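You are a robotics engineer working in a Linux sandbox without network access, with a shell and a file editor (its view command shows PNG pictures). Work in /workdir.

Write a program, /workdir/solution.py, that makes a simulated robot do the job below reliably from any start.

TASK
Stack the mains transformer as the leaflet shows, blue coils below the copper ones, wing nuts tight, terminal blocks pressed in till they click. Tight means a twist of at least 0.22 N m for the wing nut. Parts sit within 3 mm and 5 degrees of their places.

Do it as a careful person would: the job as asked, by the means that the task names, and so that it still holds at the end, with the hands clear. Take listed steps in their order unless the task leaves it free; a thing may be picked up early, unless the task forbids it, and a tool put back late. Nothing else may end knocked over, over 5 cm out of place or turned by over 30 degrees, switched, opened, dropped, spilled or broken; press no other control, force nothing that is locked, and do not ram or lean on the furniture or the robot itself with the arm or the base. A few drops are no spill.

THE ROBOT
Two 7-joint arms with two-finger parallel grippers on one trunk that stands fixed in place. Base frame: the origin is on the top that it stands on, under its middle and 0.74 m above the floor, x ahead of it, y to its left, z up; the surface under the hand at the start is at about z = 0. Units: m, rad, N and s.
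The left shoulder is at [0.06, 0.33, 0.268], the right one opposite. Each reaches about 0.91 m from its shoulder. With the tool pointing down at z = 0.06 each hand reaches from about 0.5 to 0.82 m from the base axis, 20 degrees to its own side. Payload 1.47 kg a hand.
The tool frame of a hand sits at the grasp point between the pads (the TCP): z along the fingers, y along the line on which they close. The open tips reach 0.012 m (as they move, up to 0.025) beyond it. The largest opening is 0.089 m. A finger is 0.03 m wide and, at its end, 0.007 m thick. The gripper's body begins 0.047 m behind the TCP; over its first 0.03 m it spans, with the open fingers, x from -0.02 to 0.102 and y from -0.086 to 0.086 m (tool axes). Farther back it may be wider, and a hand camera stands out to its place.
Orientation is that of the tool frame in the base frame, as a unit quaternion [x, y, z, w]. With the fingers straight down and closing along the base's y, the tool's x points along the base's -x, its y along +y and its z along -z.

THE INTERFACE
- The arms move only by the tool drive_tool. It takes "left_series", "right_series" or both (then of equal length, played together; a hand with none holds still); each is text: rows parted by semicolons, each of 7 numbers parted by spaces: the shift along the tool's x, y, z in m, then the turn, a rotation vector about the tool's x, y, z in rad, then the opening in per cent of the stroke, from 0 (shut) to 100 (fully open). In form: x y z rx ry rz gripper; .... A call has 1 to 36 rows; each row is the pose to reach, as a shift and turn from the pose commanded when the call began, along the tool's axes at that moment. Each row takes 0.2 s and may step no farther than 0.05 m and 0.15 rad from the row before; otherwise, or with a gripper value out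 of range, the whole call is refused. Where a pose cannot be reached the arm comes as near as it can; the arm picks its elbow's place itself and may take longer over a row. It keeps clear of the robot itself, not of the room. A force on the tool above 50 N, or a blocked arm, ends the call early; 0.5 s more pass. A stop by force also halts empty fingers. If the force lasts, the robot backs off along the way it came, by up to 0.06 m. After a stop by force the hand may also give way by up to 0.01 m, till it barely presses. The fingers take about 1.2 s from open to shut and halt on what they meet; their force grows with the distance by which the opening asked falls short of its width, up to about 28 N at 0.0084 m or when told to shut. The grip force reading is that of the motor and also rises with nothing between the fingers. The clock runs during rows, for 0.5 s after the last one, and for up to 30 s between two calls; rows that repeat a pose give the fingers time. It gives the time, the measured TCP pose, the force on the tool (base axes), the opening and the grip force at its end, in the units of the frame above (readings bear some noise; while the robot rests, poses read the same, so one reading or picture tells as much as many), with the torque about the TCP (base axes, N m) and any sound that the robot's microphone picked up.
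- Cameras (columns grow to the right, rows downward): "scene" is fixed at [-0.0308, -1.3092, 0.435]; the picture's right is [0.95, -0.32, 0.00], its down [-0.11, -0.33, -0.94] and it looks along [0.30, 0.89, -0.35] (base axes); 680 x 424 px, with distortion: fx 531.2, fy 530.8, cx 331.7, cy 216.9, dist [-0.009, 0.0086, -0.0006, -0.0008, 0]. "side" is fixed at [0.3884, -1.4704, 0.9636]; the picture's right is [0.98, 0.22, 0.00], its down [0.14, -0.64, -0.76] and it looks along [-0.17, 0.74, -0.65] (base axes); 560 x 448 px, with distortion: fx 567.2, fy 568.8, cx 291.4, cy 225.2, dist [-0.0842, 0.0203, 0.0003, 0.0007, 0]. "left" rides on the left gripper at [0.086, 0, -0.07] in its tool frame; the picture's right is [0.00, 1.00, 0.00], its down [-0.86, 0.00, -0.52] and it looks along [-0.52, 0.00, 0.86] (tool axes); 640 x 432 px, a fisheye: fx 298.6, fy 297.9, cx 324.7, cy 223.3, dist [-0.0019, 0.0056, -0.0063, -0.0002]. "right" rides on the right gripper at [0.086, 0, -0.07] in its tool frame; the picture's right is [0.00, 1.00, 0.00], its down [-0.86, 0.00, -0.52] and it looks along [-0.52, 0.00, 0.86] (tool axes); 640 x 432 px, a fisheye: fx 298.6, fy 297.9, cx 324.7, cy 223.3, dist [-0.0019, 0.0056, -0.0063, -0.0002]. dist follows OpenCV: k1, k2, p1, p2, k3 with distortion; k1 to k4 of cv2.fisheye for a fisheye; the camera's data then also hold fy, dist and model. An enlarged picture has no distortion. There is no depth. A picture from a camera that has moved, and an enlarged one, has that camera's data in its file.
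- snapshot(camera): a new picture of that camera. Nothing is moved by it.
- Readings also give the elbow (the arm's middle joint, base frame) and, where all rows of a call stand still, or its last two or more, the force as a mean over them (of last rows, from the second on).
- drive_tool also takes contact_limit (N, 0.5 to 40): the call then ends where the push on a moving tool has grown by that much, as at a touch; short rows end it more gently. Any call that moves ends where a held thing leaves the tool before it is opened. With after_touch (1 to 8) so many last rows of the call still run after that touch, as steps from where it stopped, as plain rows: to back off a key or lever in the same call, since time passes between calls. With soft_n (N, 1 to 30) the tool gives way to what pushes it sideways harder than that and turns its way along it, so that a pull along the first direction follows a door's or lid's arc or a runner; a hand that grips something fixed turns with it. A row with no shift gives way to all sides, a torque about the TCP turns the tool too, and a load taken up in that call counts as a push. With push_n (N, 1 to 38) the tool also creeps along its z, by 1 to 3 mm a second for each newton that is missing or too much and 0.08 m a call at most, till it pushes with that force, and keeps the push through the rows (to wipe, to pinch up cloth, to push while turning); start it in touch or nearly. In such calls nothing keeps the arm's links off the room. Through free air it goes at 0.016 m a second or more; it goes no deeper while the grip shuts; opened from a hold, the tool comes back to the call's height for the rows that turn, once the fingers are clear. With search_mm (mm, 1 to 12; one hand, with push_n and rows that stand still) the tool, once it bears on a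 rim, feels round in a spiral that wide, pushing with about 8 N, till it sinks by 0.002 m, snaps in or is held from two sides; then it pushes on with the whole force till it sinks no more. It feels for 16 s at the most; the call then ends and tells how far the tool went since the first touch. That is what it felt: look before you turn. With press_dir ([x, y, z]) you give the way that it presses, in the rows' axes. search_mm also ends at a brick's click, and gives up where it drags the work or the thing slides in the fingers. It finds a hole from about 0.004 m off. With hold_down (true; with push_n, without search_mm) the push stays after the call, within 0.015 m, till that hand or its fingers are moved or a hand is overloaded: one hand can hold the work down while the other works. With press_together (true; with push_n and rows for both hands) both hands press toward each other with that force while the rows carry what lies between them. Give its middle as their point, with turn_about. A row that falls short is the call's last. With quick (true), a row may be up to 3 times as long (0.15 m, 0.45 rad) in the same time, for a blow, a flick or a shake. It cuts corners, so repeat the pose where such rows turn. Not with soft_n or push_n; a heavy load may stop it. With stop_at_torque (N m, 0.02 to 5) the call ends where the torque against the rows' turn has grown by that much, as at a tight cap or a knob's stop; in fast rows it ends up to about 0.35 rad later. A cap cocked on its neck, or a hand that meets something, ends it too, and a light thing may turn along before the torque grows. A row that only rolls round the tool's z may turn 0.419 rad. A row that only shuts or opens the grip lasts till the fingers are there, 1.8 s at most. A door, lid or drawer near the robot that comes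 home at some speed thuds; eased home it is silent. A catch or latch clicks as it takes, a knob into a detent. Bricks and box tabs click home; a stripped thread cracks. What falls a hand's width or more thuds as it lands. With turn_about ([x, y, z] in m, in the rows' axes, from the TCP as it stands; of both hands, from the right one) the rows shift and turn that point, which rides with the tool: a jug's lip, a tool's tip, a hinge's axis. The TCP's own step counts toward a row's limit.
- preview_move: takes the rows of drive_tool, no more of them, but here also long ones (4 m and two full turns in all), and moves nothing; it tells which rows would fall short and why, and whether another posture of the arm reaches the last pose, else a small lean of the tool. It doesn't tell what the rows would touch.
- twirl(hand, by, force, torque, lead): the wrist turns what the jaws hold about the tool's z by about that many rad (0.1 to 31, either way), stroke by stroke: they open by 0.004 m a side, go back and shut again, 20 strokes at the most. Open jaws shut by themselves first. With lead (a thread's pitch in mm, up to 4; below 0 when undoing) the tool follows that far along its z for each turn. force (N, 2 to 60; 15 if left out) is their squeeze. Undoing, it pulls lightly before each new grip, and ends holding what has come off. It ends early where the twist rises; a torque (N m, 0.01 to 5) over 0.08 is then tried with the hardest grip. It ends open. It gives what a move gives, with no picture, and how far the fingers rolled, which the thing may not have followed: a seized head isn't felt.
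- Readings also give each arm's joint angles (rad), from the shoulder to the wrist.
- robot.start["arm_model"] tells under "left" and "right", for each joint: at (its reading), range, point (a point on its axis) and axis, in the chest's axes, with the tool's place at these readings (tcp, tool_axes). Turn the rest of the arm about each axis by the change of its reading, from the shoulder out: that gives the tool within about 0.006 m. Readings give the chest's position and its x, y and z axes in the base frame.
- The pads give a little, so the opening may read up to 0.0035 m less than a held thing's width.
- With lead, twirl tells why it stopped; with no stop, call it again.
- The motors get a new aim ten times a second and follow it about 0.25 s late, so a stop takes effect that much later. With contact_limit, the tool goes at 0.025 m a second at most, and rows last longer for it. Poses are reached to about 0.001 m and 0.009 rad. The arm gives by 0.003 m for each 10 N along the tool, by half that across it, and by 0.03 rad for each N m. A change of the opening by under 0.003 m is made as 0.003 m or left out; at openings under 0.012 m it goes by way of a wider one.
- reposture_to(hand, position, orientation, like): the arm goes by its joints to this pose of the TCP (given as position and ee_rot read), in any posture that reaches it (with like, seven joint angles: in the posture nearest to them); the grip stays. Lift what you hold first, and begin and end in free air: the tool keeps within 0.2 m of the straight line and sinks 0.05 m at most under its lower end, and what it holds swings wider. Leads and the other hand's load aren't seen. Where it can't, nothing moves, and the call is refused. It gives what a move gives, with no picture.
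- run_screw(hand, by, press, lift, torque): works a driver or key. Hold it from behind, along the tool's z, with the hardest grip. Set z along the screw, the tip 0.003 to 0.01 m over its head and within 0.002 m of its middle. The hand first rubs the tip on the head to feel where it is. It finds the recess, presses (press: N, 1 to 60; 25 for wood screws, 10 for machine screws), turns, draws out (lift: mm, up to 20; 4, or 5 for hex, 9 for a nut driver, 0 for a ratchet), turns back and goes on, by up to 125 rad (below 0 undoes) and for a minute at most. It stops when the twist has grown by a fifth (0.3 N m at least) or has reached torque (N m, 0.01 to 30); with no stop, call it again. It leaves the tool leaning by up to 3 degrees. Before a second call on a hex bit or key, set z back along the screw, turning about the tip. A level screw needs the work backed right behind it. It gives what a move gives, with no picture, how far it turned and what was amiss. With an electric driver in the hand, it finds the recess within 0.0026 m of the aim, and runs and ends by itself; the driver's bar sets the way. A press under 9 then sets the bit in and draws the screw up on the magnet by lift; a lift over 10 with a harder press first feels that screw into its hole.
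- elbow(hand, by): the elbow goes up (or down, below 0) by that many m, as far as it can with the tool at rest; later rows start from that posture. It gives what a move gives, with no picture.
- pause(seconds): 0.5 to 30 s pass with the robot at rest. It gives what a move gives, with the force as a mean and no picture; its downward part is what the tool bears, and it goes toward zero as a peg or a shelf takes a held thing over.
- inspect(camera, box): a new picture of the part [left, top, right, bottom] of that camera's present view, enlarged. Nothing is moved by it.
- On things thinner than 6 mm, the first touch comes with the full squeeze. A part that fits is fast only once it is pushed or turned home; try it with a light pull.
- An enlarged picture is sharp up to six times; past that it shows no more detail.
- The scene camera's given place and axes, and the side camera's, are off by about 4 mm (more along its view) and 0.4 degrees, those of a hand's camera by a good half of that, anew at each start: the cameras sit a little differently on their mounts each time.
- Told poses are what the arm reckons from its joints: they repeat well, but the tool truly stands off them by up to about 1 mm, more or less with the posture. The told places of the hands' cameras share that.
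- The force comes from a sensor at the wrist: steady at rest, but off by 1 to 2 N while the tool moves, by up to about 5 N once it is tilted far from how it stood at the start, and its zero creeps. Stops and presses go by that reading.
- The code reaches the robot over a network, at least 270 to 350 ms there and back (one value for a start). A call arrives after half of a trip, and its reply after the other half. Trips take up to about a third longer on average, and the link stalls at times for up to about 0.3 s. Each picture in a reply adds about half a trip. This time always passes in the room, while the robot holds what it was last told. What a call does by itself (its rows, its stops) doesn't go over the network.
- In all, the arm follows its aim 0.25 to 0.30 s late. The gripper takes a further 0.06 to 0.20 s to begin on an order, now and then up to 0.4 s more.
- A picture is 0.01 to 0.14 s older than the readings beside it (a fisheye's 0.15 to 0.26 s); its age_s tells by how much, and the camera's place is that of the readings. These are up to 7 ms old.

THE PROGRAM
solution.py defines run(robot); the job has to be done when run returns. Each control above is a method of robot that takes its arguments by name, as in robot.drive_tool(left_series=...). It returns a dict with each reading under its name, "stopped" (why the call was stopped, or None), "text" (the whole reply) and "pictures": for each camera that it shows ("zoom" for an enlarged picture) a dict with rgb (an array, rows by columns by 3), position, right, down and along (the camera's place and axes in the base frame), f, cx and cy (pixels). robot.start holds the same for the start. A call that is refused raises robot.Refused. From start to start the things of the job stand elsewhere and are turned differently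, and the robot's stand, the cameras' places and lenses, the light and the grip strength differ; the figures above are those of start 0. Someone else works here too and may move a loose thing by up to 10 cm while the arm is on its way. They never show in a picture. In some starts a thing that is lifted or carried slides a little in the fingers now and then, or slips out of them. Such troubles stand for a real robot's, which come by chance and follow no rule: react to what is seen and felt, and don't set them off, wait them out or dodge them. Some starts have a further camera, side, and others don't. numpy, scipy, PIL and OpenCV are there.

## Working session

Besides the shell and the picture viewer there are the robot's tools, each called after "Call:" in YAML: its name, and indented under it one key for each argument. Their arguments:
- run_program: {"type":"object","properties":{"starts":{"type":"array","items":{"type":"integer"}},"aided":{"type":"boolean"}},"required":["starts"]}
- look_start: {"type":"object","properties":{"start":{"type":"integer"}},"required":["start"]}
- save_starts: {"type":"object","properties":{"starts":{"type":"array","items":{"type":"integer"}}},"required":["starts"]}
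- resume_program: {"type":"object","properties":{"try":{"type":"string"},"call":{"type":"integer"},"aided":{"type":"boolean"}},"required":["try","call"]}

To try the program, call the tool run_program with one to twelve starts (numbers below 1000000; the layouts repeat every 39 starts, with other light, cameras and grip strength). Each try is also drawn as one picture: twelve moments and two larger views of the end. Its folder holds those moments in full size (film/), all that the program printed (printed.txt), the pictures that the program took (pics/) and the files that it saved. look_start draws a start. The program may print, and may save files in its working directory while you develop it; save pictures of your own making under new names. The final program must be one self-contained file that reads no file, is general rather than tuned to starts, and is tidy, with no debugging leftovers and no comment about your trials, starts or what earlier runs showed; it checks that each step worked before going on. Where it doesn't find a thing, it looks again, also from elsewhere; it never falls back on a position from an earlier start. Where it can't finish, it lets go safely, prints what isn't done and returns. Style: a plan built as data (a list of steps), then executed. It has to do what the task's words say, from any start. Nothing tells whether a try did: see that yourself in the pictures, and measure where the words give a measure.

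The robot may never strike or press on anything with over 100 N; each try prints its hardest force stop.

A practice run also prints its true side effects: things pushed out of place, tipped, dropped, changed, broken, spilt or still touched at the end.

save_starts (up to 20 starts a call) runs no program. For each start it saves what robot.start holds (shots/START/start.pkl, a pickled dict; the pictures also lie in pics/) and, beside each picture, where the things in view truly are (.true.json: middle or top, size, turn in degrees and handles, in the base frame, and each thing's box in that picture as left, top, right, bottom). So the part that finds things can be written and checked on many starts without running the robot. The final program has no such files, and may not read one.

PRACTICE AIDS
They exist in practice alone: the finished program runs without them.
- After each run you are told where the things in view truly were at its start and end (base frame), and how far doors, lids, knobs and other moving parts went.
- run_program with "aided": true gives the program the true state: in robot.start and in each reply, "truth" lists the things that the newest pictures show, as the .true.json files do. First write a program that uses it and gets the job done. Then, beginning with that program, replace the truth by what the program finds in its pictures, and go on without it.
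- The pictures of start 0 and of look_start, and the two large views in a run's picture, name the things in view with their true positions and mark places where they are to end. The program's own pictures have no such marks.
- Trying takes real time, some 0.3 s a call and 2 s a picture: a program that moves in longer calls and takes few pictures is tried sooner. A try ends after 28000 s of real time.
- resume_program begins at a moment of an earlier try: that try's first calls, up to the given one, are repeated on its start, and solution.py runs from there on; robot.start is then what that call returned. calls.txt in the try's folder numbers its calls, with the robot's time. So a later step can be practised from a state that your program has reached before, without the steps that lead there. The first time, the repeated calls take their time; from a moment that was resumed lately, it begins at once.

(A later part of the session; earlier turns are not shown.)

Call:
run_program:
  starts: [13,15,18,19,1,5,8,42,45,49]

```text
start 13: the program ran to its end; ended at 2251 s after 1033 calls; force stops 0; side effects: none; picture: runs/041_start13/film.png
truly, at the start (base frame, m): transformer core middle [0.37, -0.083, 0.075], turned 7.0 degrees; iron yoke middle [0.451, 0.031, 0.012], turned 33.0 degrees; clamp bar middle [0.224, -0.066, 0.016], turned -94.0 degrees; fibre spacer middle [0.268, 0.207, 0.02], turned -98.0 degrees; primary coil middle [0.142, 0.203, 0.014], turned -127.0 degrees; fibre spacer middle [0.256, 0.123, 0.02], turned -98.0 degrees; secondary coil middle [0.148, -0.418, 0.014], turned 134.0 degrees; stud sleeve middle [0.442, -0.277, 0.057], turned -93.0 degrees; steel washer middle [0.312, -0.269, 0.02], turned -93.0 degrees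; fibre spacer middle [0.351, 0.195, 0.02], turned -98.0 degrees; primary coil middle [0.442, 0.223, 0.014], turned 34.0 degrees; fibre spacer middle [0.339, 0.111, 0.02], turned -98.0 degrees; secondary coil middle [0.142, -0.219, 0.014], turned 146.0 degrees; stud sleeve middle [0.435, -0.396, 0.057], turned -93.0 degrees; steel washer middle [0.305, -0.389, 0.02], turned -93.0 degrees; wing nut middle [0.152, 0.014, 0.008], turned -21.0 degrees
truly, at the end (base frame, m): transformer core middle [0.37, -0.083, 0.075], turned 7.0 degrees; iron yoke middle [0.37, -0.082, 0.115], turned 7.0 degrees; clamp bar middle [0.371, -0.082, 0.131], turned -174.0 degrees; fibre spacer middle [0.333, -0.087, 0.071], turned 7.0 degrees; primary coil middle [0.333, -0.088, 0.054], turned -173.0 degrees; fibre spacer middle [0.333, -0.087, 0.037], turned 7.0 degrees; secondary coil middle [0.332, -0.087, 0.088], turned -173.0 degrees; stud sleeve middle [0.451, -0.073, 0.081], turned -72.0 degrees; steel washer middle [0.451, -0.073, 0.137], turned -102.0 degrees; fibre spacer middle [0.408, -0.078, 0.071], turned -173.0 degrees; primary coil middle [0.408, -0.078, 0.054], turned 7.0 degrees; fibre spacer middle [0.408, -0.078, 0.037], turned -173.0 degrees; secondary coil middle [0.409, -0.078, 0.088], turned 7.0 degrees; stud sleeve middle [0.29, -0.093, 0.081], turned -25.0 degrees; steel washer middle [0.29, -0.091, 0.137], turned -25.0 degrees; wing nut middle [0.29, -0.092, 0.149], turned -38.0 degrees
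the fingers met something beside the copper coil; trying again
the copper coil is not where it was; looking for it
the copper coil stops short of its seat; trying again
the copper coil stops short of its seat; trying again
the nut lies a little differently; trying again
the terminal lies a little differently; trying again
the terminal lies a little differently; trying again

start 15: the program ran to its end; ended at 2152 s after 970 calls; force stops 0; side effects: none; picture: runs/041_start15/film.png
truly, at the start (base frame, m): transformer core middle [0.335, -0.077, 0.075], turned 81.0 degrees; iron yoke middle [0.436, 0.222, 0.012], turned 134.0 degrees; clamp bar middle [0.196, -0.095, 0.016], turned -64.0 degrees; fibre spacer middle [0.249, 0.189, 0.02], turned -82.0 degrees; primary coil middle [0.386, 0.34, 0.014], turned -34.0 degrees; fibre spacer middle [0.26, 0.106, 0.02], turned -82.0 degrees; secondary coil middle [0.464, -0.374, 0.014], turned 158.0 degrees; stud sleeve middle [0.385, -0.24, 0.057], turned -90.0 degrees; steel washer middle [0.255, -0.24, 0.02], turned -90.0 degrees; fibre spacer middle [0.332, 0.201, 0.02], turned -82.0 degrees; primary coil middle [0.159, 0.117, 0.014], turned -171.0 degrees; fibre spacer middle [0.344, 0.117, 0.02], turned -82.0 degrees; secondary coil middle [0.476, -0.465, 0.014], turned 170.0 degrees; stud sleeve middle [0.385, -0.36, 0.057], turned -90.0 degrees; steel washer middle [0.255, -0.36, 0.02], turned -90.0 degrees; wing nut middle [0.201, -0.383, 0.008], turned 47.0 degrees
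truly, at the end (base frame, m): transformer core middle [0.334, -0.077, 0.075], turned 81.0 degrees; iron yoke middle [0.335, -0.077, 0.115], turned 81.0 degrees; clamp bar middle [0.335, -0.077, 0.131], turned -99.0 degrees; fibre spacer middle [0.329, -0.114, 0.071], turned 81.0 degrees; primary coil middle [0.329, -0.115, 0.054], turned -99.0 degrees; fibre spacer middle [0.329, -0.115, 0.037], turned -99.0 degrees; secondary coil middle [0.341, -0.039, 0.088], turned -99.0 degrees; stud sleeve middle [0.346, 0.003, 0.081], turned -62.0 degrees; steel washer middle [0.348, 0.003, 0.137], turned -145.0 degrees; fibre spacer middle [0.341, -0.039, 0.071], turned -99.0 degrees; primary coil middle [0.341, -0.039, 0.054], turned -99.0 degrees; fibre spacer middle [0.34, -0.039, 0.037], turned -99.0 degrees; secondary coil middle [0.329, -0.114, 0.088], turned -100.0 degrees; stud sleeve middle [0.321, -0.157, 0.081], turned -55.0 degrees; steel washer middle [0.321, -0.157, 0.137], turned -33.0 degrees; wing nut middle [0.322, -0.157, 0.149], turned 72.0 degrees
the nut lies a little differently; trying again
the fingers did not close on the nut; trying again
the nut slipped from the fingers; looking for it
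the terminal lies a little differently; trying again
the terminal slipped from the fingers; looking for it
the terminal lies a little differently; trying again
the terminal lies a little differently; trying again
the terminal lies a little differently; trying again

start 18: the program ran to its end; ended at 2263 s after 1012 calls; force stops 0; side effects: none; picture: runs/041_start18/film.png
truly, at the start (base frame, m): transformer core middle [0.323, -0.128, 0.075], turned 86.0 degrees; iron yoke middle [0.351, 0.184, 0.012], turned 3.0 degrees; clamp bar middle [0.198, -0.128, 0.016], turned -74.0 degrees; fibre spacer middle [0.298, 0.113, 0.02], turned -94.0 degrees; primary coil middle [0.199, 0.185, 0.014], turned 139.0 degrees; fibre spacer middle [0.293, 0.029, 0.02], turned -94.0 degrees; secondary coil middle [0.594, -0.386, 0.014], turned -102.0 degrees; stud sleeve middle [0.4, -0.341, 0.057], turned -91.0 degrees; steel washer middle [0.27, -0.34, 0.02], turned -91.0 degrees; fibre spacer middle [0.382, 0.107, 0.02], turned -94.0 degrees; primary coil middle [0.196, 0.286, 0.014], turned 122.0 degrees; fibre spacer middle [0.376, 0.024, 0.02], turned -94.0 degrees; secondary coil middle [0.347, -0.545, 0.014], turned 17.0 degrees; stud sleeve middle [0.398, -0.461, 0.057], turned -91.0 degrees; steel washer middle [0.268, -0.46, 0.02], turned -91.0 degrees; wing nut middle [0.38, -0.399, 0.018], turned -66.0 degrees
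truly, at the end (base frame, m): transformer core middle [0.323, -0.128, 0.075], turned 86.0 degrees; iron yoke middle [0.323, -0.129, 0.115], turned -95.0 degrees; clamp bar middle [0.323, -0.128, 0.131], turned -95.0 degrees; fibre spacer middle [0.326, -0.09, 0.071], turned -95.0 degrees; primary coil middle [0.326, -0.09, 0.054], turned 176.0 degrees; fibre spacer middle [0.326, -0.091, 0.037], turned -95.0 degrees; secondary coil middle [0.326, -0.09, 0.088], turned 86.0 degrees; stud sleeve middle [0.329, -0.047, 0.081], turned -50.0 degrees; steel washer middle [0.33, -0.047, 0.137], turned -50.0 degrees; fibre spacer middle [0.32, -0.166, 0.071], turned 175.0 degrees; primary coil middle [0.32, -0.166, 0.054], turned 86.0 degrees; fibre spacer middle [0.319, -0.166, 0.037], turned 176.0 degrees; secondary coil middle [0.321, -0.167, 0.088], turned 176.0 degrees; stud sleeve middle [0.317, -0.21, 0.081], turned -47.0 degrees; steel washer middle [0.317, -0.21, 0.137], turned -66.0 degrees; wing nut middle [0.329, -0.047, 0.149], turned -69.0 degrees
the nut lies a little differently; trying again
the nut stops short of its seat; trying again
the nut stops short of its seat; trying again
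the fingers did not close on the nut; trying again
the fingers did not close on the nut; trying again
the nut slipped from the fingers; looking for it
the terminal lies a little differently; trying again
the terminal lies a little differently; trying again

start 19: the program ran to its end; ended at 2584 s after 1086 calls; force stops 0; side effects: none; picture: runs/041_start19/film.png
truly, at the start (base frame, m): transformer core middle [0.368, -0.141, 0.075], turned -1.0 degrees; iron yoke middle [0.414, 0.148, 0.012], turned -72.0 degrees; clamp bar middle [0.222, -0.172, 0.016], turned -84.0 degrees; fibre spacer middle [0.249, 0.102, 0.02], turned -88.0 degrees; primary coil middle [0.316, 0.279, 0.014], turned -74.0 degrees; fibre spacer middle [0.252, 0.018, 0.02], turned -88.0 degrees; secondary coil middle [0.501, -0.524, 0.014], turned 29.0 degrees; stud sleeve middle [0.381, -0.346, 0.057], turned -99.0 degrees; steel washer middle [0.252, -0.325, 0.02], turned -99.0 degrees; fibre spacer middle [0.333, 0.105, 0.02], turned -88.0 degrees; primary coil middle [0.06, 0.102, 0.014], turned -158.0 degrees; fibre spacer middle [0.336, 0.021, 0.02], turned -88.0 degrees; secondary coil middle [0.29, -0.591, 0.014], turned 97.0 degrees; stud sleeve middle [0.361, -0.465, 0.057], turned -99.0 degrees; steel washer middle [0.233, -0.444, 0.02], turned -99.0 degrees; wing nut middle [0.157, -0.249, 0.008], turned 118.0 degrees
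truly, at the end (base frame, m): transformer core middle [0.368, -0.141, 0.075], turned -1.0 degrees; iron yoke middle [0.367, -0.141, 0.115], turned -1.0 degrees; clamp bar middle [0.367, -0.141, 0.131], turned -1.0 degrees; fibre spacer middle [0.331, -0.14, 0.071], turned -1.0 degrees; primary coil middle [0.331, -0.14, 0.054], turned -1.0 degrees; fibre spacer middle [0.331, -0.14, 0.037], turned 179.0 degrees; secondary coil middle [0.407, -0.141, 0.088], turned 89.0 degrees; stud sleeve middle [0.45, -0.142, 0.081], turned -71.0 degrees; steel washer middle [0.449, -0.142, 0.137], turned -84.0 degrees; fibre spacer middle [0.406, -0.141, 0.071], turned 179.0 degrees; primary coil middle [0.407, -0.142, 0.054], turned -1.0 degrees; fibre spacer middle [0.406, -0.141, 0.037], turned 179.0 degrees; secondary coil middle [0.33, -0.141, 0.088], turned 179.0 degrees; stud sleeve middle [0.287, -0.14, 0.081], turned -24.0 degrees; steel washer middle [0.287, -0.14, 0.137], turned -38.0 degrees; wing nut middle [0.449, -0.142, 0.149], turned -40.0 degrees
the washer does not fit onto the core; trying again
the nut is not where it was; looking for it
the terminal lies a little differently; trying again
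the terminal lies a little differently; trying again

start 1: the program ran to its end; ended at 1857 s after 882 calls; force stops 0; side effects: none; picture: runs/041_start1/film.png
truly, at the start (base frame, m): transformer core middle [0.382, -0.173, 0.075], turned -160.0 degrees; iron yoke middle [0.438, 0.223, 0.012], turned -134.0 degrees; clamp bar middle [0.215, -0.109, 0.016], turned -106.0 degrees; fibre spacer middle [0.371, 0.069, 0.02], turned -116.0 degrees; primary coil middle [0.208, 0.094, 0.014], turned 59.0 degrees; fibre spacer middle [0.333, -0.006, 0.02], turned -116.0 degrees; secondary coil middle [0.561, -0.399, 0.014], turned 38.0 degrees; stud sleeve middle [0.375, -0.37, 0.057], turned -92.0 degrees; steel washer middle [0.245, -0.365, 0.02], turned -92.0 degrees; fibre spacer middle [0.446, 0.032, 0.02], turned -116.0 degrees; primary coil middle [0.229, 0.246, 0.014], turned -28.0 degrees; fibre spacer middle [0.409, -0.043, 0.02], turned -116.0 degrees; secondary coil middle [0.147, -0.559, 0.014], turned 138.0 degrees; stud sleeve middle [0.37, -0.49, 0.057], turned -92.0 degrees; steel washer middle [0.24, -0.485, 0.02], turned -92.0 degrees; wing nut middle [0.161, -0.481, 0.008], turned -95.0 degrees
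truly, at the end (base frame, m): transformer core middle [0.382, -0.173, 0.075], turned -160.0 degrees; iron yoke middle [0.382, -0.174, 0.115], turned -160.0 degrees; clamp bar middle [0.382, -0.173, 0.131], turned 19.0 degrees; fibre spacer middle [0.346, -0.186, 0.071], turned 109.0 degrees; primary coil middle [0.418, -0.16, 0.054], turned 20.0 degrees; fibre spacer middle [0.346, -0.186, 0.037], turned 110.0 degrees; secondary coil middle [0.418, -0.161, 0.088], turned 110.0 degrees; stud sleeve middle [0.458, -0.146, 0.081], turned -73.0 degrees; steel washer middle [0.458, -0.145, 0.137], turned -49.0 degrees; fibre spacer middle [0.418, -0.16, 0.071], turned -160.0 degrees; primary coil middle [0.346, -0.186, 0.054], turned -70.0 degrees; fibre spacer middle [0.418, -0.16, 0.037], turned -160.0 degrees; secondary coil middle [0.346, -0.187, 0.088], turned -160.0 degrees; stud sleeve middle [0.306, -0.2, 0.081], turned -44.0 degrees; steel washer middle [0.305, -0.2, 0.137], turned -50.0 degrees; wing nut middle [0.305, -0.201, 0.149], turned -36.0 degrees
the terminal lies a little differently; trying again
the terminal lies a little differently; trying again

start 5: the program ran to its end; ended at 1897 s after 867 calls; force stops 0; side effects: none; picture: runs/041_start5/film.png
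truly, at the start (base frame, m): transformer core middle [0.329, -0.191, 0.075], turned -91.0 degrees; iron yoke middle [0.451, -0.209, 0.012], turned -156.0 degrees; clamp bar middle [0.234, -0.149, 0.016], turned -90.0 degrees; fibre spacer middle [0.244, 0.115, 0.02], turned -108.0 degrees; primary coil middle [0.277, 0.284, 0.014], turned -114.0 degrees; fibre spacer middle [0.218, 0.035, 0.02], turned -108.0 degrees; secondary coil middle [0.348, -0.555, 0.014], turned 16.0 degrees; stud sleeve middle [0.364, -0.345, 0.057], turned -86.0 degrees; steel washer middle [0.234, -0.353, 0.02], turned -86.0 degrees; fibre spacer middle [0.324, 0.09, 0.02], turned -108.0 degrees; primary coil middle [0.419, 0.209, 0.014], turned -52.0 degrees; fibre spacer middle [0.298, 0.01, 0.02], turned -108.0 degrees; secondary coil middle [0.257, -0.56, 0.014], turned 65.0 degrees; stud sleeve middle [0.371, -0.465, 0.057], turned -86.0 degrees; steel washer middle [0.242, -0.473, 0.02], turned -86.0 degrees; wing nut middle [0.214, -0.271, 0.008], turned 12.0 degrees
truly, at the end (base frame, m): transformer core middle [0.329, -0.191, 0.075], turned -91.0 degrees; iron yoke middle [0.33, -0.191, 0.115], turned -90.0 degrees; clamp bar middle [0.329, -0.191, 0.131], turned -91.0 degrees; fibre spacer middle [0.329, -0.229, 0.071], turned 89.0 degrees; primary coil middle [0.329, -0.23, 0.054], turned 89.0 degrees; fibre spacer middle [0.329, -0.228, 0.037], turned 180.0 degrees; secondary coil middle [0.33, -0.153, 0.088], turned 180.0 degrees; stud sleeve middle [0.33, -0.11, 0.081], turned -42.0 degrees; steel washer middle [0.331, -0.11, 0.137], turned -23.0 degrees; fibre spacer middle [0.33, -0.153, 0.071], turned -91.0 degrees; primary coil middle [0.33, -0.153, 0.054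], turned -1.0 degrees; fibre spacer middle [0.33, -0.153, 0.037], turned -91.0 degrees; secondary coil middle [0.329, -0.229, 0.088], turned 180.0 degrees; stud sleeve middle [0.328, -0.272, 0.081], turned -44.0 degrees; steel washer middle [0.328, -0.272, 0.137], turned -52.0 degrees; wing nut middle [0.33, -0.11, 0.149], turned -100.0 degrees
the terminal lies a little differently; trying again
the terminal lies a little differently; trying again

start 8: the program ran to its end; ended at 1897 s after 863 calls; force stops 0; side effects: none; picture: runs/041_start8/film.png
truly, at the start (base frame, m): transformer core middle [0.405, 0.098, 0.075], turned 66.0 degrees; iron yoke middle [0.095, 0.174, 0.012], turned -112.0 degrees; clamp bar middle [0.24, 0.113, 0.016], turned -126.0 degrees; fibre spacer middle [0.196, 0.367, 0.02], turned -97.0 degrees; primary coil middle [0.26, 0.451, 0.014], turned 86.0 degrees; fibre spacer middle [0.186, 0.284, 0.02], turned -97.0 degrees; secondary coil middle [0.461, -0.13, 0.014], turned 97.0 degrees; stud sleeve middle [0.378, -0.068, 0.057], turned -94.0 degrees; steel washer middle [0.248, -0.06, 0.02], turned -94.0 degrees; fibre spacer middle [0.28, 0.357, 0.02], turned -97.0 degrees; primary coil middle [0.39, 0.347, 0.014], turned -131.0 degrees; fibre spacer middle [0.269, 0.273, 0.02], turned -97.0 degrees; secondary coil middle [0.259, -0.294, 0.014], turned -64.0 degrees; stud sleeve middle [0.37, -0.188, 0.057], turned -94.0 degrees; steel washer middle [0.241, -0.179, 0.02], turned -94.0 degrees; wing nut middle [0.243, -0.365, 0.008], turned 105.0 degrees
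truly, at the end (base frame, m): transformer core middle [0.405, 0.098, 0.075], turned 66.0 degrees; iron yoke middle [0.406, 0.099, 0.115], turned 66.0 degrees; clamp bar middle [0.405, 0.099, 0.131], turned -114.0 degrees; fibre spacer middle [0.39, 0.064, 0.071], turned -114.0 degrees; primary coil middle [0.39, 0.064, 0.054], turned 66.0 degrees; fibre spacer middle [0.39, 0.064, 0.037], turned 66.0 degrees; secondary coil middle [0.421, 0.134, 0.088], turned 66.0 degrees; stud sleeve middle [0.437, 0.172, 0.081], turned -96.0 degrees; steel washer middle [0.438, 0.173, 0.137], turned -96.0 degrees; fibre spacer middle [0.421, 0.133, 0.071], turned -114.0 degrees; primary coil middle [0.421, 0.133, 0.054], turned -24.0 degrees; fibre spacer middle [0.421, 0.133, 0.037], turned -114.0 degrees; secondary coil middle [0.39, 0.064, 0.088], turned -114.0 degrees; stud sleeve middle [0.372, 0.024, 0.081], turned -70.0 degrees; steel washer middle [0.372, 0.024, 0.137], turned -116.0 degrees; wing nut middle [0.372, 0.024, 0.149], turned 179.0 degrees
the terminal lies a little differently; trying again
the terminal lies a little differently; trying again
the terminal lies a little differently; trying again

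start 42: the program ran to its end; ended at 1816 s after 861 calls; force stops 0; side effects: none; picture: runs/041_start42/film.png
truly, at the start (base frame, m): transformer core middle [0.333, -0.433, 0.075], turned 98.0 degrees; iron yoke middle [0.439, -0.544, 0.012], turned 86.0 degrees; clamp bar middle [0.209, -0.429, 0.016], turned -92.0 degrees; fibre spacer middle [0.204, -0.153, 0.02], turned -113.0 degrees; primary coil middle [0.305, -0.057, 0.014], turned 101.0 degrees; fibre spacer middle [0.171, -0.23, 0.02], turned -113.0 degrees; secondary coil middle [0.033, -0.74, 0.014], turned -154.0 degrees; stud sleeve middle [0.387, -0.651, 0.057], turned -86.0 degrees; steel washer middle [0.258, -0.659, 0.02], turned -86.0 degrees; fibre spacer middle [0.281, -0.186, 0.02], turned -113.0 degrees; primary coil middle [0.187, -0.041, 0.014], turned 84.0 degrees; fibre spacer middle [0.248, -0.264, 0.02], turned -113.0 degrees; secondary coil middle [0.087, -0.652, 0.014], turned -143.0 degrees; stud sleeve middle [0.395, -0.771, 0.057], turned -86.0 degrees; steel washer middle [0.265, -0.779, 0.02], turned -86.0 degrees; wing nut middle [0.241, -0.902, 0.008], turned 30.0 degrees
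truly, at the end (base frame, m): transformer core middle [0.333, -0.433, 0.075], turned 98.0 degrees; iron yoke middle [0.333, -0.434, 0.115], turned 98.0 degrees; clamp bar middle [0.333, -0.434, 0.131], turned -82.0 degrees; fibre spacer middle [0.339, -0.472, 0.071], turned 98.0 degrees; primary coil middle [0.328, -0.396, 0.054], turned -172.0 degrees; fibre spacer middle [0.328, -0.396, 0.071], turned -172.0 degrees; secondary coil middle [0.338, -0.472, 0.088], turned -172.0 degrees; stud sleeve middle [0.322, -0.353, 0.081], turned -48.0 degrees; steel washer middle [0.322, -0.354, 0.137], turned -94.0 degrees; fibre spacer middle [0.338, -0.471, 0.037], turned 98.0 degrees; primary coil middle [0.338, -0.471, 0.054], turned -82.0 degrees; fibre spacer middle [0.327, -0.396, 0.037], turned -82.0 degrees; secondary coil middle [0.328, -0.396, 0.088], turned -172.0 degrees; stud sleeve middle [0.345, -0.514, 0.081], turned -61.0 degrees; steel washer middle [0.344, -0.514, 0.137], turned -122.0 degrees; wing nut middle [0.344, -0.514, 0.149], turned 148.0 degrees
the left arm finds no way there; trying again
the terminal lies a little differently; trying again
the terminal lies a little differently; trying again
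the terminal lies a little differently; trying again

start 45: the program ran to its end; ended at 762 s after 467 calls; force stops 0; side effects: none; picture: runs/041_start45/film.png
truly, at the start (base frame, m): transformer core middle [0.37, -0.293, 0.075], turned 10.0 degrees; iron yoke middle [0.424, -0.106, 0.012], turned -86.0 degrees; clamp bar middle [0.216, -0.241, 0.016], turned -99.0 degrees; fibre spacer middle [0.249, -0.011, 0.02], turned -86.0 degrees; primary coil middle [0.13, -0.069, 0.014], turned 73.0 degrees; fibre spacer middle [0.255, -0.094, 0.02], turned -86.0 degrees; secondary coil middle [0.14, -0.486, 0.014], turned -44.0 degrees; stud sleeve middle [0.388, -0.45, 0.057], turned -103.0 degrees; steel washer middle [0.261, -0.421, 0.02], turned -103.0 degrees; fibre spacer middle [0.333, -0.005, 0.02], turned -86.0 degrees; primary coil middle [0.356, 0.167, 0.014], turned -84.0 degrees; fibre spacer middle [0.339, -0.088, 0.02], turned -86.0 degrees; secondary coil middle [0.496, -0.674, 0.014], turned -91.0 degrees; stud sleeve middle [0.361, -0.567, 0.057], turned -103.0 degrees; steel washer middle [0.234, -0.538, 0.02], turned -103.0 degrees; wing nut middle [0.406, -0.641, 0.008], turned -28.0 degrees
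truly, at the end (base frame, m): transformer core middle [0.37, -0.293, 0.075], turned 10.0 degrees; iron yoke middle [0.424, -0.106, 0.012], turned -86.0 degrees; clamp bar middle [0.216, -0.241, 0.016], turned -99.0 degrees; fibre spacer middle [0.249, -0.011, 0.02], turned -86.0 degrees; primary coil middle [0.408, -0.286, 0.054], turned 100.0 degrees; fibre spacer middle [0.332, -0.3, 0.037], turned 10.0 degrees; secondary coil middle [0.14, -0.486, 0.014], turned -44.0 degrees; stud sleeve middle [0.388, -0.45, 0.057], turned -103.0 degrees; steel washer middle [0.261, -0.421, 0.02], turned -103.0 degrees; fibre spacer middle [0.333, -0.005, 0.02], turned -86.0 degrees; primary coil middle [0.356, 0.167, 0.014], turned -84.0 degrees; fibre spacer middle [0.408, -0.285, 0.037], turned -79.0 degrees; secondary coil middle [0.496, -0.674, 0.014], turned -91.0 degrees; stud sleeve middle [0.361, -0.567, 0.057], turned -103.0 degrees; steel washer middle [0.234, -0.538, 0.02], turned -103.0 degrees; wing nut middle [0.406, -0.641, 0.008], turned -28.0 degrees
the left arm finds no way there; trying again
the left arm finds no way there; trying again
the left arm finds no way there; trying again
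the left arm finds no way there; trying again
the left arm finds no way there; trying again
the left arm finds no way there; trying again
the left arm finds no way there; trying again
the left arm finds no way there; trying again
the left arm finds no way there; trying again
the left arm finds no way there; trying again
the left arm finds no way there; trying again
the left arm finds no way there; trying again
the left arm finds no way there; trying again
the left arm finds no way there; trying again
the left arm finds no way there; trying again
the left arm finds no way there; trying again
the left arm finds no way there; trying again
Stopped: the blue coil did not get to its place. Not done: blue coil, spacer, spacer, copper coil, copper coil, yoke, sleeve, sleeve, bar, washer, washer, nut, nut, tightening the nuts, terminal, terminal.

start 49: the program ran to its end; ended at 2197 s after 936 calls; force stops 0; side effects: none; picture: runs/041_start49/film.png
truly, at the start (base frame, m): transformer core middle [0.36, -0.135, 0.075], turned 80.0 degrees; iron yoke middle [0.451, 0.183, 0.012], turned 159.0 degrees; clamp bar middle [0.231, -0.164, 0.016], turned -80.0 degrees; fibre spacer middle [0.256, 0.109, 0.02], turned -88.0 degrees; primary coil middle [0.121, 0.042, 0.014], turned 147.0 degrees; fibre spacer middle [0.26, 0.025, 0.02], turned -88.0 degrees; secondary coil middle [0.104, -0.501, 0.014], turned 156.0 degrees; stud sleeve middle [0.385, -0.34, 0.057], turned -90.0 degrees; steel washer middle [0.255, -0.34, 0.02], turned -90.0 degrees; fibre spacer middle [0.34, 0.112, 0.02], turned -88.0 degrees; primary coil middle [0.336, 0.293, 0.014], turned -61.0 degrees; fibre spacer middle [0.344, 0.029, 0.02], turned -88.0 degrees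; secondary coil middle [0.219, -0.566, 0.014], turned -66.0 degrees; stud sleeve middle [0.385, -0.46, 0.057], turned -90.0 degrees; steel washer middle [0.255, -0.46, 0.02], turned -90.0 degrees; wing nut middle [0.471, -0.392, 0.008], turned 161.0 degrees
truly, at the end (base frame, m): transformer core middle [0.36, -0.135, 0.075], turned 80.0 degrees; iron yoke middle [0.361, -0.136, 0.116], turned 80.0 degrees; clamp bar middle [0.361, -0.136, 0.132], turned -101.0 degrees; fibre spacer middle [0.354, -0.172, 0.071], turned 80.0 degrees; primary coil middle [0.367, -0.097, 0.054], turned 79.0 degrees; fibre spacer middle [0.354, -0.172, 0.037], turned -101.0 degrees; secondary coil middle [0.368, -0.098, 0.088], turned 80.0 degrees; stud sleeve middle [0.374, -0.055, 0.081], turned -55.0 degrees; steel washer middle [0.375, -0.054, 0.137], turned -55.0 degrees; fibre spacer middle [0.367, -0.097, 0.071], turned -101.0 degrees; primary coil middle [0.354, -0.173, 0.054], turned 170.0 degrees; fibre spacer middle [0.368, -0.097, 0.037], turned -100.0 degrees; secondary coil middle [0.353, -0.173, 0.088], turned 80.0 degrees; stud sleeve middle [0.345, -0.215, 0.081], turned -51.0 degrees; steel washer middle [0.345, -0.215, 0.137], turned -48.0 degrees; wing nut middle [0.434, -0.511, 0.008], turned 2.0 degrees
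the spacer slipped from the fingers; looking for it
the spacer slipped from the fingers; looking for it
the nut slipped from the fingers; looking for it
the fingers did not close on the nut; trying again
the fingers met something beside the nut; trying again
the fingers met something beside the nut; trying again
the fingers met something beside the nut; trying again
the fingers met something beside the nut; trying again
the fingers met something beside the nut; trying again
the fingers met something beside the nut; trying again
the fingers met something beside the nut; trying again
the fingers met something beside the nut; trying again
the fingers met something beside the nut; trying again
the fingers met something beside the nut; trying again
the fingers met something beside the nut; trying again
Stopped: the nut did not get to its place. Not done: nut, tightening the nuts, terminal, terminal.
```

```bash
cd /workdir; cp -r src src_041; cat dev/lg.sh dev/ld.sh; grep -n "LEG\|TROUBLE\|RETREAT" runs/041_start45/log.txt | cut -c1-170 | head -30
```

```text
#!/bin/bash
# lg.sh RUN [startS]: log without drive lines and failed alternatives
grep -h -v -E '\] +\. |nut False s0.[0-5]' /workdir/runs/$(printf %03d $1)_${2:-*}/log.txt | cut -c1-150
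#!/bin/bash
# ld.sh RUN FROM TO [startS]: all log lines of calls FROM..TO, shortened
awk -v a=$2 -v b=$3 '{c=substr($1,2)+0} c>=a && c<=b' /workdir/runs/$(printf %03d $1)_${4:-*}/log.txt | grep -v 'nut False s0.[0-5]' | sed -E 's/^\[([0-9]+) [0-9]+ [0-9]+s\] +/\1 /; s/ Q[-0-9.,]+ e[0-9]+/'"${Q:+&}"'/; s/stopped in row/stop/; s/: contact.*//; s/contact_limit/cl/; s/drive //' | cut -c1-${W:-150}
38:[51 124 332s] LEG spacer (339.7 -87.4 20.0 y4.1 t0.0) right w50 (339.7 -87.4 40.6 h4 l0) -> (408.6 -285.1 57.6 h10 l-0) last 0.6s
61:[79 210 363s] LEG spacer (256.7 -93.5 20.0 y4.3 t0.0) left w50 (256.7 -93.5 40.6 h-86 l0) -> (332.9 -299.2 57.4 h-169 l-0) last 0.4s
82:[101 242 376s] TROUBLE in swing : the left arm finds no way there
83:[101 242 377s] LEG spacer (256.7 -93.5 20.0 y4.3 t0.0) left w50 (256.7 -93.5 40.6 h-86 l0) -> (332.9 -299.2 57.4 h-169 l-0) last 0.7s
102:[120 262 387s] TROUBLE in swing : the left arm finds no way there
103:[120 262 389s] LEG spacer (256.7 -93.5 20.0 y4.3 t0.0) left w50 (256.7 -93.5 40.6 h-86 l0) -> (332.9 -299.2 57.4 h-169 l-0) last 2.0s
122:[139 283 400s] TROUBLE in swing : the left arm finds no way there
123:[139 283 401s] LEG spacer (256.7 -93.5 20.0 y4.3 t0.0) right w50 (273.7 -92.2 42.7 h-176 l45) -> (329.8 -282.4 59.5 h-79 l45) last 1.0s
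149:[170 368 433s] LEG blue coil (130.5 -68.1 14.0 y72.5 t0.0) right w50 (130.5 -68.1 23.6 h-18 l0) -> (407.6 -285.2 63.3 h11 l-0) last 0.3s
171:[196 421 458s] LEG blue coil (358.1 168.0 14.0 y5.8 t0.0) left w50 (358.1 168.0 23.6 h6 l-0) -> (332.9 -299.4 63.0 h-169 l-0) last 1.1s
192:[218 454 472s] TROUBLE in swing : the left arm finds no way there
193:[218 454 473s] LEG blue coil (358.1 168.0 14.0 y5.8 t0.0) left w50 (358.1 168.0 23.6 h6 l-0) -> (332.9 -299.4 63.0 h-169 l-0) last 1.7s
212:[237 476 484s] TROUBLE in swing : the left arm finds no way there
213:[237 476 486s] LEG blue coil (358.1 168.0 14.0 y5.8 t0.0) left w50 (358.1 168.0 23.6 h6 l-0) -> (332.9 -299.4 63.0 h-169 l-0) last 1.8s
232:[256 497 496s] TROUBLE in swing : the left arm finds no way there
233:[256 497 498s] LEG blue coil (358.1 168.0 14.0 y5.8 t0.0) left w50 (358.1 168.0 23.6 h6 l-0) -> (332.9 -299.4 63.0 h-169 l-0) last 2.3s
252:[275 520 509s] TROUBLE in swing : the left arm finds no way there
253:[275 520 511s] LEG blue coil (358.1 168.0 14.0 y5.8 t0.0) left w50 (358.1 168.0 23.6 h6 l-0) -> (332.9 -299.4 63.0 h-169 l-0) last 2.6s
272:[294 542 521s] TROUBLE in swing : the left arm finds no way there
273:[294 542 524s] LEG blue coil (358.1 168.0 14.0 y5.8 t0.0) left w50 (358.1 168.0 23.6 h6 l-0) -> (332.9 -299.4 63.0 h-169 l-0) last 2.5s
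292:[313 565 534s] TROUBLE in swing : the left arm finds no way there
293:[313 565 538s] LEG blue coil (358.1 168.0 14.0 y5.8 t0.0) left w50 (358.1 168.0 23.6 h6 l-0) -> (332.9 -299.4 63.0 h-169 l-0) last 3.8s
312:[332 588 548s] TROUBLE in swing : the left arm finds no way there
313:[332 588 550s] LEG blue coil (358.1 168.0 14.0 y5.8 t0.0) left w50 (358.1 168.0 23.6 h6 l-0) -> (332.9 -299.4 63.0 h-169 l-0) last 2.8s
332:[351 611 560s] TROUBLE in swing : the left arm finds no way there
333:[351 611 565s] LEG blue coil (358.1 168.0 14.0 y5.8 t0.0) left w50 (358.1 168.0 23.6 h6 l-0) -> (332.9 -299.4 63.0 h-169 l-0) last 5.5s
352:[370 635 576s] TROUBLE in swing : the left arm finds no way there
353:[370 635 580s] LEG blue coil (358.1 168.0 14.0 y5.8 t0.0) left w50 (358.1 168.0 23.6 h6 l-0) -> (332.9 -299.4 63.0 h-169 l-0) last 4.4s
372:[389 658 590s] TROUBLE in swing : the left arm finds no way there
373:[389 658 593s] LEG blue coil (358.1 168.0 14.0 y5.8 t0.0) left w50 (358.1 168.0 23.6 h6 l-0) -> (332.9 -299.4 63.0 h-169 l-0) last 3.4s
```

```bash
cd /workdir && grep -n "LEG nut\|TROUBLE\|LOCATE\|GUESS" runs/041_start49/log.txt | cut -c1-200 | tail -42
```

```text
53:[71 191 348s] TROUBLE in swing : the spacer slipped from the fingers
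65:[89 228 388s]   GUESSES ['362 3 15 s1.01']
71:[102 277 407s] LOCATE#4 spacer guess (361.6 3.3 15.2 y-54.7 t26.4) -> (361.8 3.2 15.0 y-54.6 t26.6) slant 27 s1.00 4 views 6s None
87:[122 331 428s] TROUBLE in swing : the spacer slipped from the fingers
100:[140 370 470s]   GUESSES ['480 -94 24 s0.98', '369 -95 62 s-0.01', '260 24 21 s-0.14']
109:[157 432 494s] LOCATE#9 spacer guess (479.9 -94.2 23.5 y82.5 t33.9) -> (480.3 -94.7 24.2 y172.5 t33.6) slant 56 s0.92 4 views 6s None
491:[602 1396 1056s] LEG nut (361.8 -275.8 8.0 y36.1 t0.0) right w39 (363.1 -277.6 28.2 h-54 l-15) -> (367.0 -36.3 157.9 h-70 l75) last 2.9s
597:[711 1623 1299s] LEG nut (471.6 -391.5 8.0 y160.3 t0.0) right w39 (473.3 -386.7 27.3 h-110 l0) -> (377.5 -578.7 27.3 h60 l-0) stop 7.4s
623:[731 1672 1320s] LEG nut (378.1 -572.4 8.0 y-30.2 t18.3) right w39 (374.0 -575.8 27.5 h-120 l-0) -> (358.3 -230.8 161.4 h127 l90) last 2.9s
638:[748 1716 1336s] TROUBLE in swing : the nut slipped from the fingers
647:[762 1741 1378s]   GUESSES ['429 -512 10 s0.98', '397 -720 6 s0.41', '256 -720 4 s0.38', '412 -541 10 s0.18']
652:[774 1792 1410s] LOCATE#116 nut guess (428.5 -511.7 9.7 y-174.6 t16.6) -> (428.3 -511.6 8.0 y-174.7 t18.3) slant 0 s0.84 4 views 15s None
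653:[774 1792 1412s] LEG nut (428.3 -511.6 8.0 y-174.7 t18.3) right w39 (429.7 -506.4 27.4 h95 l0) -> (357.9 -230.7 161.7 h127 l90) last 2.5s
668:[790 1845 1431s] TROUBLE in take : the fingers did not close on the nut
669:[790 1845 1435s] LEG nut (428.3 -511.8 8.0 y-174.6 t18.3) right w39 (429.7 -506.6 27.5 h95 l-0) -> (357.8 -230.4 161.5 h127 l90) last 4.0s
681:[803 1872 1445s] TROUBLE in take : the fingers met something beside the nut
682:[803 1872 1452s] LEG nut (434.3 -511.1 8.0 y-177.5 t18.3) right w39 (436.0 -506.0 27.5 h93 l-0) -> (357.5 -230.0 161.4 h127 l90) last 7.2s
694:[816 1902 1462s] TROUBLE in take : the fingers met something beside the nut
695:[816 1902 1471s] LEG nut (434.3 -511.5 8.0 y-177.3 t18.3) right w39 (435.9 -506.4 27.5 h93 l-0) -> (358.1 -230.5 161.5 h127 l90) last 8.9s
707:[829 1934 1481s] TROUBLE in take : the fingers met something beside the nut
708:[829 1934 1490s] LEG nut (434.0 -511.2 8.0 y-177.2 t18.3) right w39 (435.7 -506.1 27.5 h93 l-0) -> (357.8 -230.6 161.5 h127 l90) last 8.3s
720:[842 1965 1500s] TROUBLE in take : the fingers met something beside the nut
721:[842 1965 1509s] LEG nut (434.3 -510.7 8.0 y-177.3 t18.3) right w39 (436.0 -505.6 27.5 h93 l-0) -> (357.9 -230.5 161.3 h127 l90) last 9.1s
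733:[855 1997 1520s] TROUBLE in take : the fingers met something beside the nut
734:[855 1997 1528s] LEG nut (434.1 -511.5 8.0 y-177.2 t18.3) right w39 (435.7 -506.4 27.5 h93 l-0) -> (357.8 -230.2 161.2 h127 l90) last 8.6s
746:[868 2028 1539s] TROUBLE in take : the fingers met something beside the nut
747:[868 2028 1549s] LEG nut (434.2 -511.3 8.0 y-177.3 t18.3) right w39 (435.8 -506.2 27.5 h93 l-0) -> (358.3 -231.0 161.6 h127 l90) last 10.7s
759:[881 2060 1559s] TROUBLE in take : the fingers met something beside the nut
760:[881 2060 1568s] LEG nut (434.4 -511.5 8.0 y-177.3 t18.3) right w39 (436.0 -506.4 27.5 h93 l-0) -> (357.9 -230.5 161.4 h127 l90) last 9.2s
772:[894 2092 1578s] TROUBLE in take : the fingers met something beside the nut
773:[894 2092 1587s] LEG nut (433.9 -511.3 8.0 y-177.3 t18.3) right w39 (435.5 -506.2 27.5 h93 l-0) -> (357.7 -230.5 161.5 h127 l90) last 9.2s
785:[907 2124 1596s] TROUBLE in take : the fingers met something beside the nut
786:[907 2124 1608s] LEG nut (434.3 -511.2 8.0 y-177.2 t18.3) right w39 (435.9 -506.1 27.5 h93 l-0) -> (357.8 -230.3 161.4 h127 l90) last 11.4s
798:[920 2156 1618s] TROUBLE in take : the fingers met something beside the nut
799:[920 2156 1627s] LEG nut (434.1 -511.4 8.0 y-177.3 t18.3) right w39 (435.7 -506.3 27.5 h93 l-0) -> (358.0 -230.5 161.5 h127 l90) last 9.6s
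811:[933 2187 1638s] TROUBLE in take : the fingers met something beside the nut
812:[933 2187 1638s] TROUBLE in fit : the nut did not get to its place
```

```bash
cd /workdir && W=230 Q=1 bash dev/ld.sh 41 196 238 start45; cat dev/vm.py | head -20
```

```text
196 measure#15 blue coil True s0.86 (407.8 -285.4 53.6 y100.5 t0.1) moved [0.16 0.13 0.01] 0.1deg
196 LEG blue coil (358.1 168.0 14.0 y5.8 t0.0) left w50 (358.1 168.0 23.6 h6 l-0) -> (332.9 -299.4 63.0 h-169 l-0) last 1.1s
198 . r 19  (183.4 -646.5 359.8 h-68 l0) op 74.4 g0 F [0.2, 0.7, 0.1] Tz 0.0 Q-0.2,-0.7,-0.7,2.1,-0.4,1.6,0.4 e52  
200 . l 36  (573.2 132.9 249.2 h-93 l-0) op 88.8 g0 F [-0.3, 0.1, 0.2] Tz 0.0 Q0.6,0.3,-0.3,1.7,0.1,1.2,-1.3 e54  
201 . l 18  (354.4 -250.1 190.6 h-169 l-0) op 88.8 g0 F [-0.3, 0.3, 0.0] Tz 0.0 Q1.0,0.7,0.1,1.2,-0.1,1.3,-1.8 e46  
203 preview: left hand would fall short: row 3, 4, 5  ...  stretched; short by 0.005 m and 0.0 rad; no clear posture reaches the last pose from here; it does with the tool turned by [-0.524, -0.087, 0.0] rad about the base axes)
204 preview: left hand would fall short: row 7, 8, 9  ...  stretched; short by 0.008 m and 0.0 rad; no clear posture reaches the last pose from here; it does with the tool turned by [-0.524, -0.087, 0.0] rad about the base axes)
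205 preview: left hand would fall short: row 4, 5, 6, ...  stretched; short by 0.025 m and 0.0 rad; no clear posture reaches the last pose from here; it does with the tool turned by [-0.524, -0.087, 0.0] rad about the base axes)
206 preview: left hand would fall short: row 11, 12,  ...  stretched; short by 0.004 m and 0.0 rad; no clear posture reaches the last pose from here; it does with the tool turned by [-0.524, -0.087, 0.0] rad about the base axes)
207 preview: left hand would fall short: row 3, 4, 5, ...  stretched; short by 0.007 m and 0.0 rad; no clear posture reaches the last pose from here; it does with the tool turned by [-0.524, -0.087, 0.0] rad about the base axes)
208 preview: left hand would fall short: row 19, 20,  ...  stretched; short by 0.004 m and 0.0 rad; no clear posture reaches the last pose from here; it does with the tool turned by [-0.524, -0.087, 0.0] rad about the base axes)
208 > straighten
209 . l 3  (354.6 -249.4 240.1 h-169 l-0) op 88.8 g0 F [-0.6, -0.1, 0.1] Tz -0.01 Q1.0,0.7,0.1,1.1,-0.1,1.4,-1.8 e46  
210 . l 5  (302.5 -146.5 359.7 h-169 l-0) op 88.8 g0 F [-0.5, 0.4, -0.2] Tz 0.0 Q1.0,0.2,0.1,1.4,-0.0,1.5,-1.8 e54  
211 . repos l  {'hand': 'left'} (250.0 -44.7 400.0 h-63 l0) op 88.8 g0 F [-0.6, 0.3, 0.1] Tz -0.01 Q1.1,-0.2,0.0,1.7,0.0,1.6,0.0 e57  
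212 . repos l  {'hand': 'left'} (237.0 -51.0 399.8 h-169 l-0) op 88.8 g0 F [-0.5, 0.3, 0.1] Tz 0.0 Q1.2,-0.2,-0.0,1.7,-0.0,1.6,-1.8 e57  
213 preview: left hand would fall short: row 21, 22,  ...  stretched; short by 0.019 m and 0.0 rad; no clear posture reaches the last pose from here; it does with the tool turned by [-0.506, -0.087, 0.0] rad about the base axes)
214 preview: left hand would fall short: row 18, 19,  ...  stretched; short by 0.016 m and 0.0 rad; no clear posture reaches the last pose from here; it does with the tool turned by [-0.506, -0.087, 0.0] rad about the base axes)
215 preview: left hand would fall short: row 14, 15,  ...  stretched; short by 0.013 m and 0.0 rad; no clear posture reaches the last pose from here; it does with the tool turned by [-0.506, -0.087, 0.0] rad about the base axes)
216 preview: left hand would fall short: row 21, 22,  ...  stretched; short by 0.008 m and 0.0 rad; no clear posture reaches the last pose from here; it does with the tool turned by [-0.506, -0.087, 0.0] rad about the base axes)
217 preview: left hand would fall short: row 10, 11,  ...  stretched; short by 0.015 m and 0.0 rad; no clear posture reaches the last pose from here; it does with the tool turned by [-0.506, -0.087, 0.0] rad about the base axes)
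218 preview: left hand would fall short: row 27, 28,  ...  stretched; short by 0.006 m and 0.0 rad; no clear posture reaches the last pose from here; it does with the tool turned by [-0.506, -0.087, 0.0] rad about the base axes)
218 TROUBLE in swing : the left arm finds no way there
218 LEG blue coil (358.1 168.0 14.0 y5.8 t0.0) left w50 (358.1 168.0 23.6 h6 l-0) -> (332.9 -299.4 63.0 h-169 l-0) last 1.7s
220 . l 19  (352.4 -250.2 189.8 h-169 l-0) op 88.8 g0 F [-0.4, -0.2, 0.2] Tz 0.0 Q1.1,0.7,-0.0,1.2,0.0,1.3,-1.9 e46  
222 preview: left hand would fall short: row 3, 4, 5  ...  stretched; short by 0.006 m and 0.0 rad; no clear posture reaches the last pose from here; it does with the tool turned by [-0.524, -0.087, 0.0] rad about the base axes)
223 preview: left hand would fall short: row 7, 8, 9  ...  stretched; short by 0.009 m and 0.0 rad; no clear posture reaches the last pose from here; it does with the tool turned by [-0.524, -0.087, 0.0] rad about the base axes)
224 preview: left hand would fall short: row 4, 5, 6, ...  stretched; short by 0.026 m and 0.0 rad; no clear posture reaches the last pose from here; it does with the tool turned by [-0.524, -0.087, 0.0] rad about the base axes)
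225 preview: left hand would fall short: row 11, 12,  ...  stretched; short by 0.005 m and 0.0 rad; no clear posture reaches the last pose from here; it does with the tool turned by [-0.524, -0.087, 0.0] rad about the base axes)
226 preview: left hand would fall short: row 3, 4, 5, ...  stretched; short by 0.007 m and 0.0 rad; no clear posture reaches the last pose from here; it does with the tool turned by [-0.524, -0.087, 0.0] rad about the base axes)
227 preview: left hand would fall short: row 19, 20,  ...  stretched; short by 0.006 m and 0.0 rad; no clear posture reaches the last pose from here; it does with the tool turned by [-0.524, -0.087, 0.0] rad about the base axes)
227 > straighten
228 . l 3  (352.8 -250.7 240.2 h-169 l-0) op 88.8 g0 F [-0.2, 0.2, 0.1] Tz -0.01 Q1.1,0.7,0.0,1.1,-0.0,1.4,-1.9 e47  
229 . l 5  (301.9 -147.7 360.0 h-169 l-0) op 88.8 g0 F [-0.3, 0.6, 0.0] Tz -0.01 Q1.1,0.2,0.0,1.4,-0.0,1.5,-1.9 e54  
230 . repos l  {'hand': 'left'} (248.7 -44.9 400.3 h-63 l-0) op 88.8 g0 F [0.0, 0.1, -0.2] Tz -0.01 Q1.0,-0.2,0.1,1.7,0.0,1.6,-0.0 e57  
231 . repos l  {'hand': 'left'} (237.0 -50.8 400.0 h-169 l-0) op 88.8 g0 F [-0.3, 0.2, -0.1] Tz 0.0 Q1.1,-0.2,-0.0,1.7,-0.0,1.6,-1.8 e57  
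232 preview: left hand would fall short: row 20, 21,  ...  stretched; short by 0.003 m and 0.0 rad; no clear posture reaches the last pose from here; it does with the tool turned by [-0.506, -0.087, 0.0] rad about the base axes)
233 preview: left hand would fall short: row 18, 19,  ...  stretched; short by 0.017 m and 0.0 rad; no clear posture reaches the last pose from here; it does with the tool turned by [-0.506, -0.087, 0.0] rad about the base axes)
234 preview: left hand would fall short: row 14, 15,  ...  stretched; short by 0.013 m and 0.0 rad; no clear posture reaches the last pose from here; it does with the tool turned by [-0.506, -0.087, 0.0] rad about the base axes)
235 preview: left hand would fall short: row 21, 22,  ...  stretched; short by 0.009 m and 0.0 rad; no clear posture reaches the last pose from here; it does with the tool turned by [-0.506, -0.087, 0.0] rad about the base axes)
236 preview: left hand would fall short: row 10, 11,  ...  stretched; short by 0.014 m and 0.0 rad; no clear posture reaches the last pose from here; it does with the tool turned by [-0.506, -0.087, 0.0] rad about the base axes)
237 preview: left hand would fall short: row 27, 28,  ...  stretched; short by 0.007 m and 0.0 rad; no clear posture reaches the last pose from here; it does with the tool turned by [-0.506, -0.087, 0.0] rad about the base axes)
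237 TROUBLE in swing : the left arm finds no way there
237 LEG blue coil (358.1 168.0 14.0 y5.8 t0.0) left w50 (358.1 168.0 23.6 h6 l-0) -> (332.9 -299.4 63.0 h-169 l-0) last 1.8s
from off import *
def loadm(run,n):
    d=pickle.load(open(glob.glob(f'/workdir/runs/{int(run):03d}_*/v/{int(n):03d}.pkl')[0] if str(run).isdigit() else f'/workdir/runs/{run}/v/{int(n):03d}.pkl','rb'))
    pics=[];oth=[Thing(*o) for o in d['others']]
    for p in d['pics']:
        h=FH();h.pose=p['tool'];h.opening=p['opening'];h.mount_error=p['mount'];h.in_hand=p.get('in_hand');h.load=oth[d['load'][0]] if d.get('load') else None
        pics.append(Picture(dict(p,rgb=cv2.imdecode(p['jpg'],1)),h))
    return d,pics,oth
if __name__=='__main__':
    ims=[]
    for n in sys.argv[2:]:
        d,pics,oth=loadm(sys.argv[1],n)
        ims+=[draw(p,[Thing(d['kind'],d['after'])],oth) for p in pics]
    mont(ims,'/workdir/pics/m1.png',min(3,len(ims)),.8 if len(ims)>2 else 1)
```

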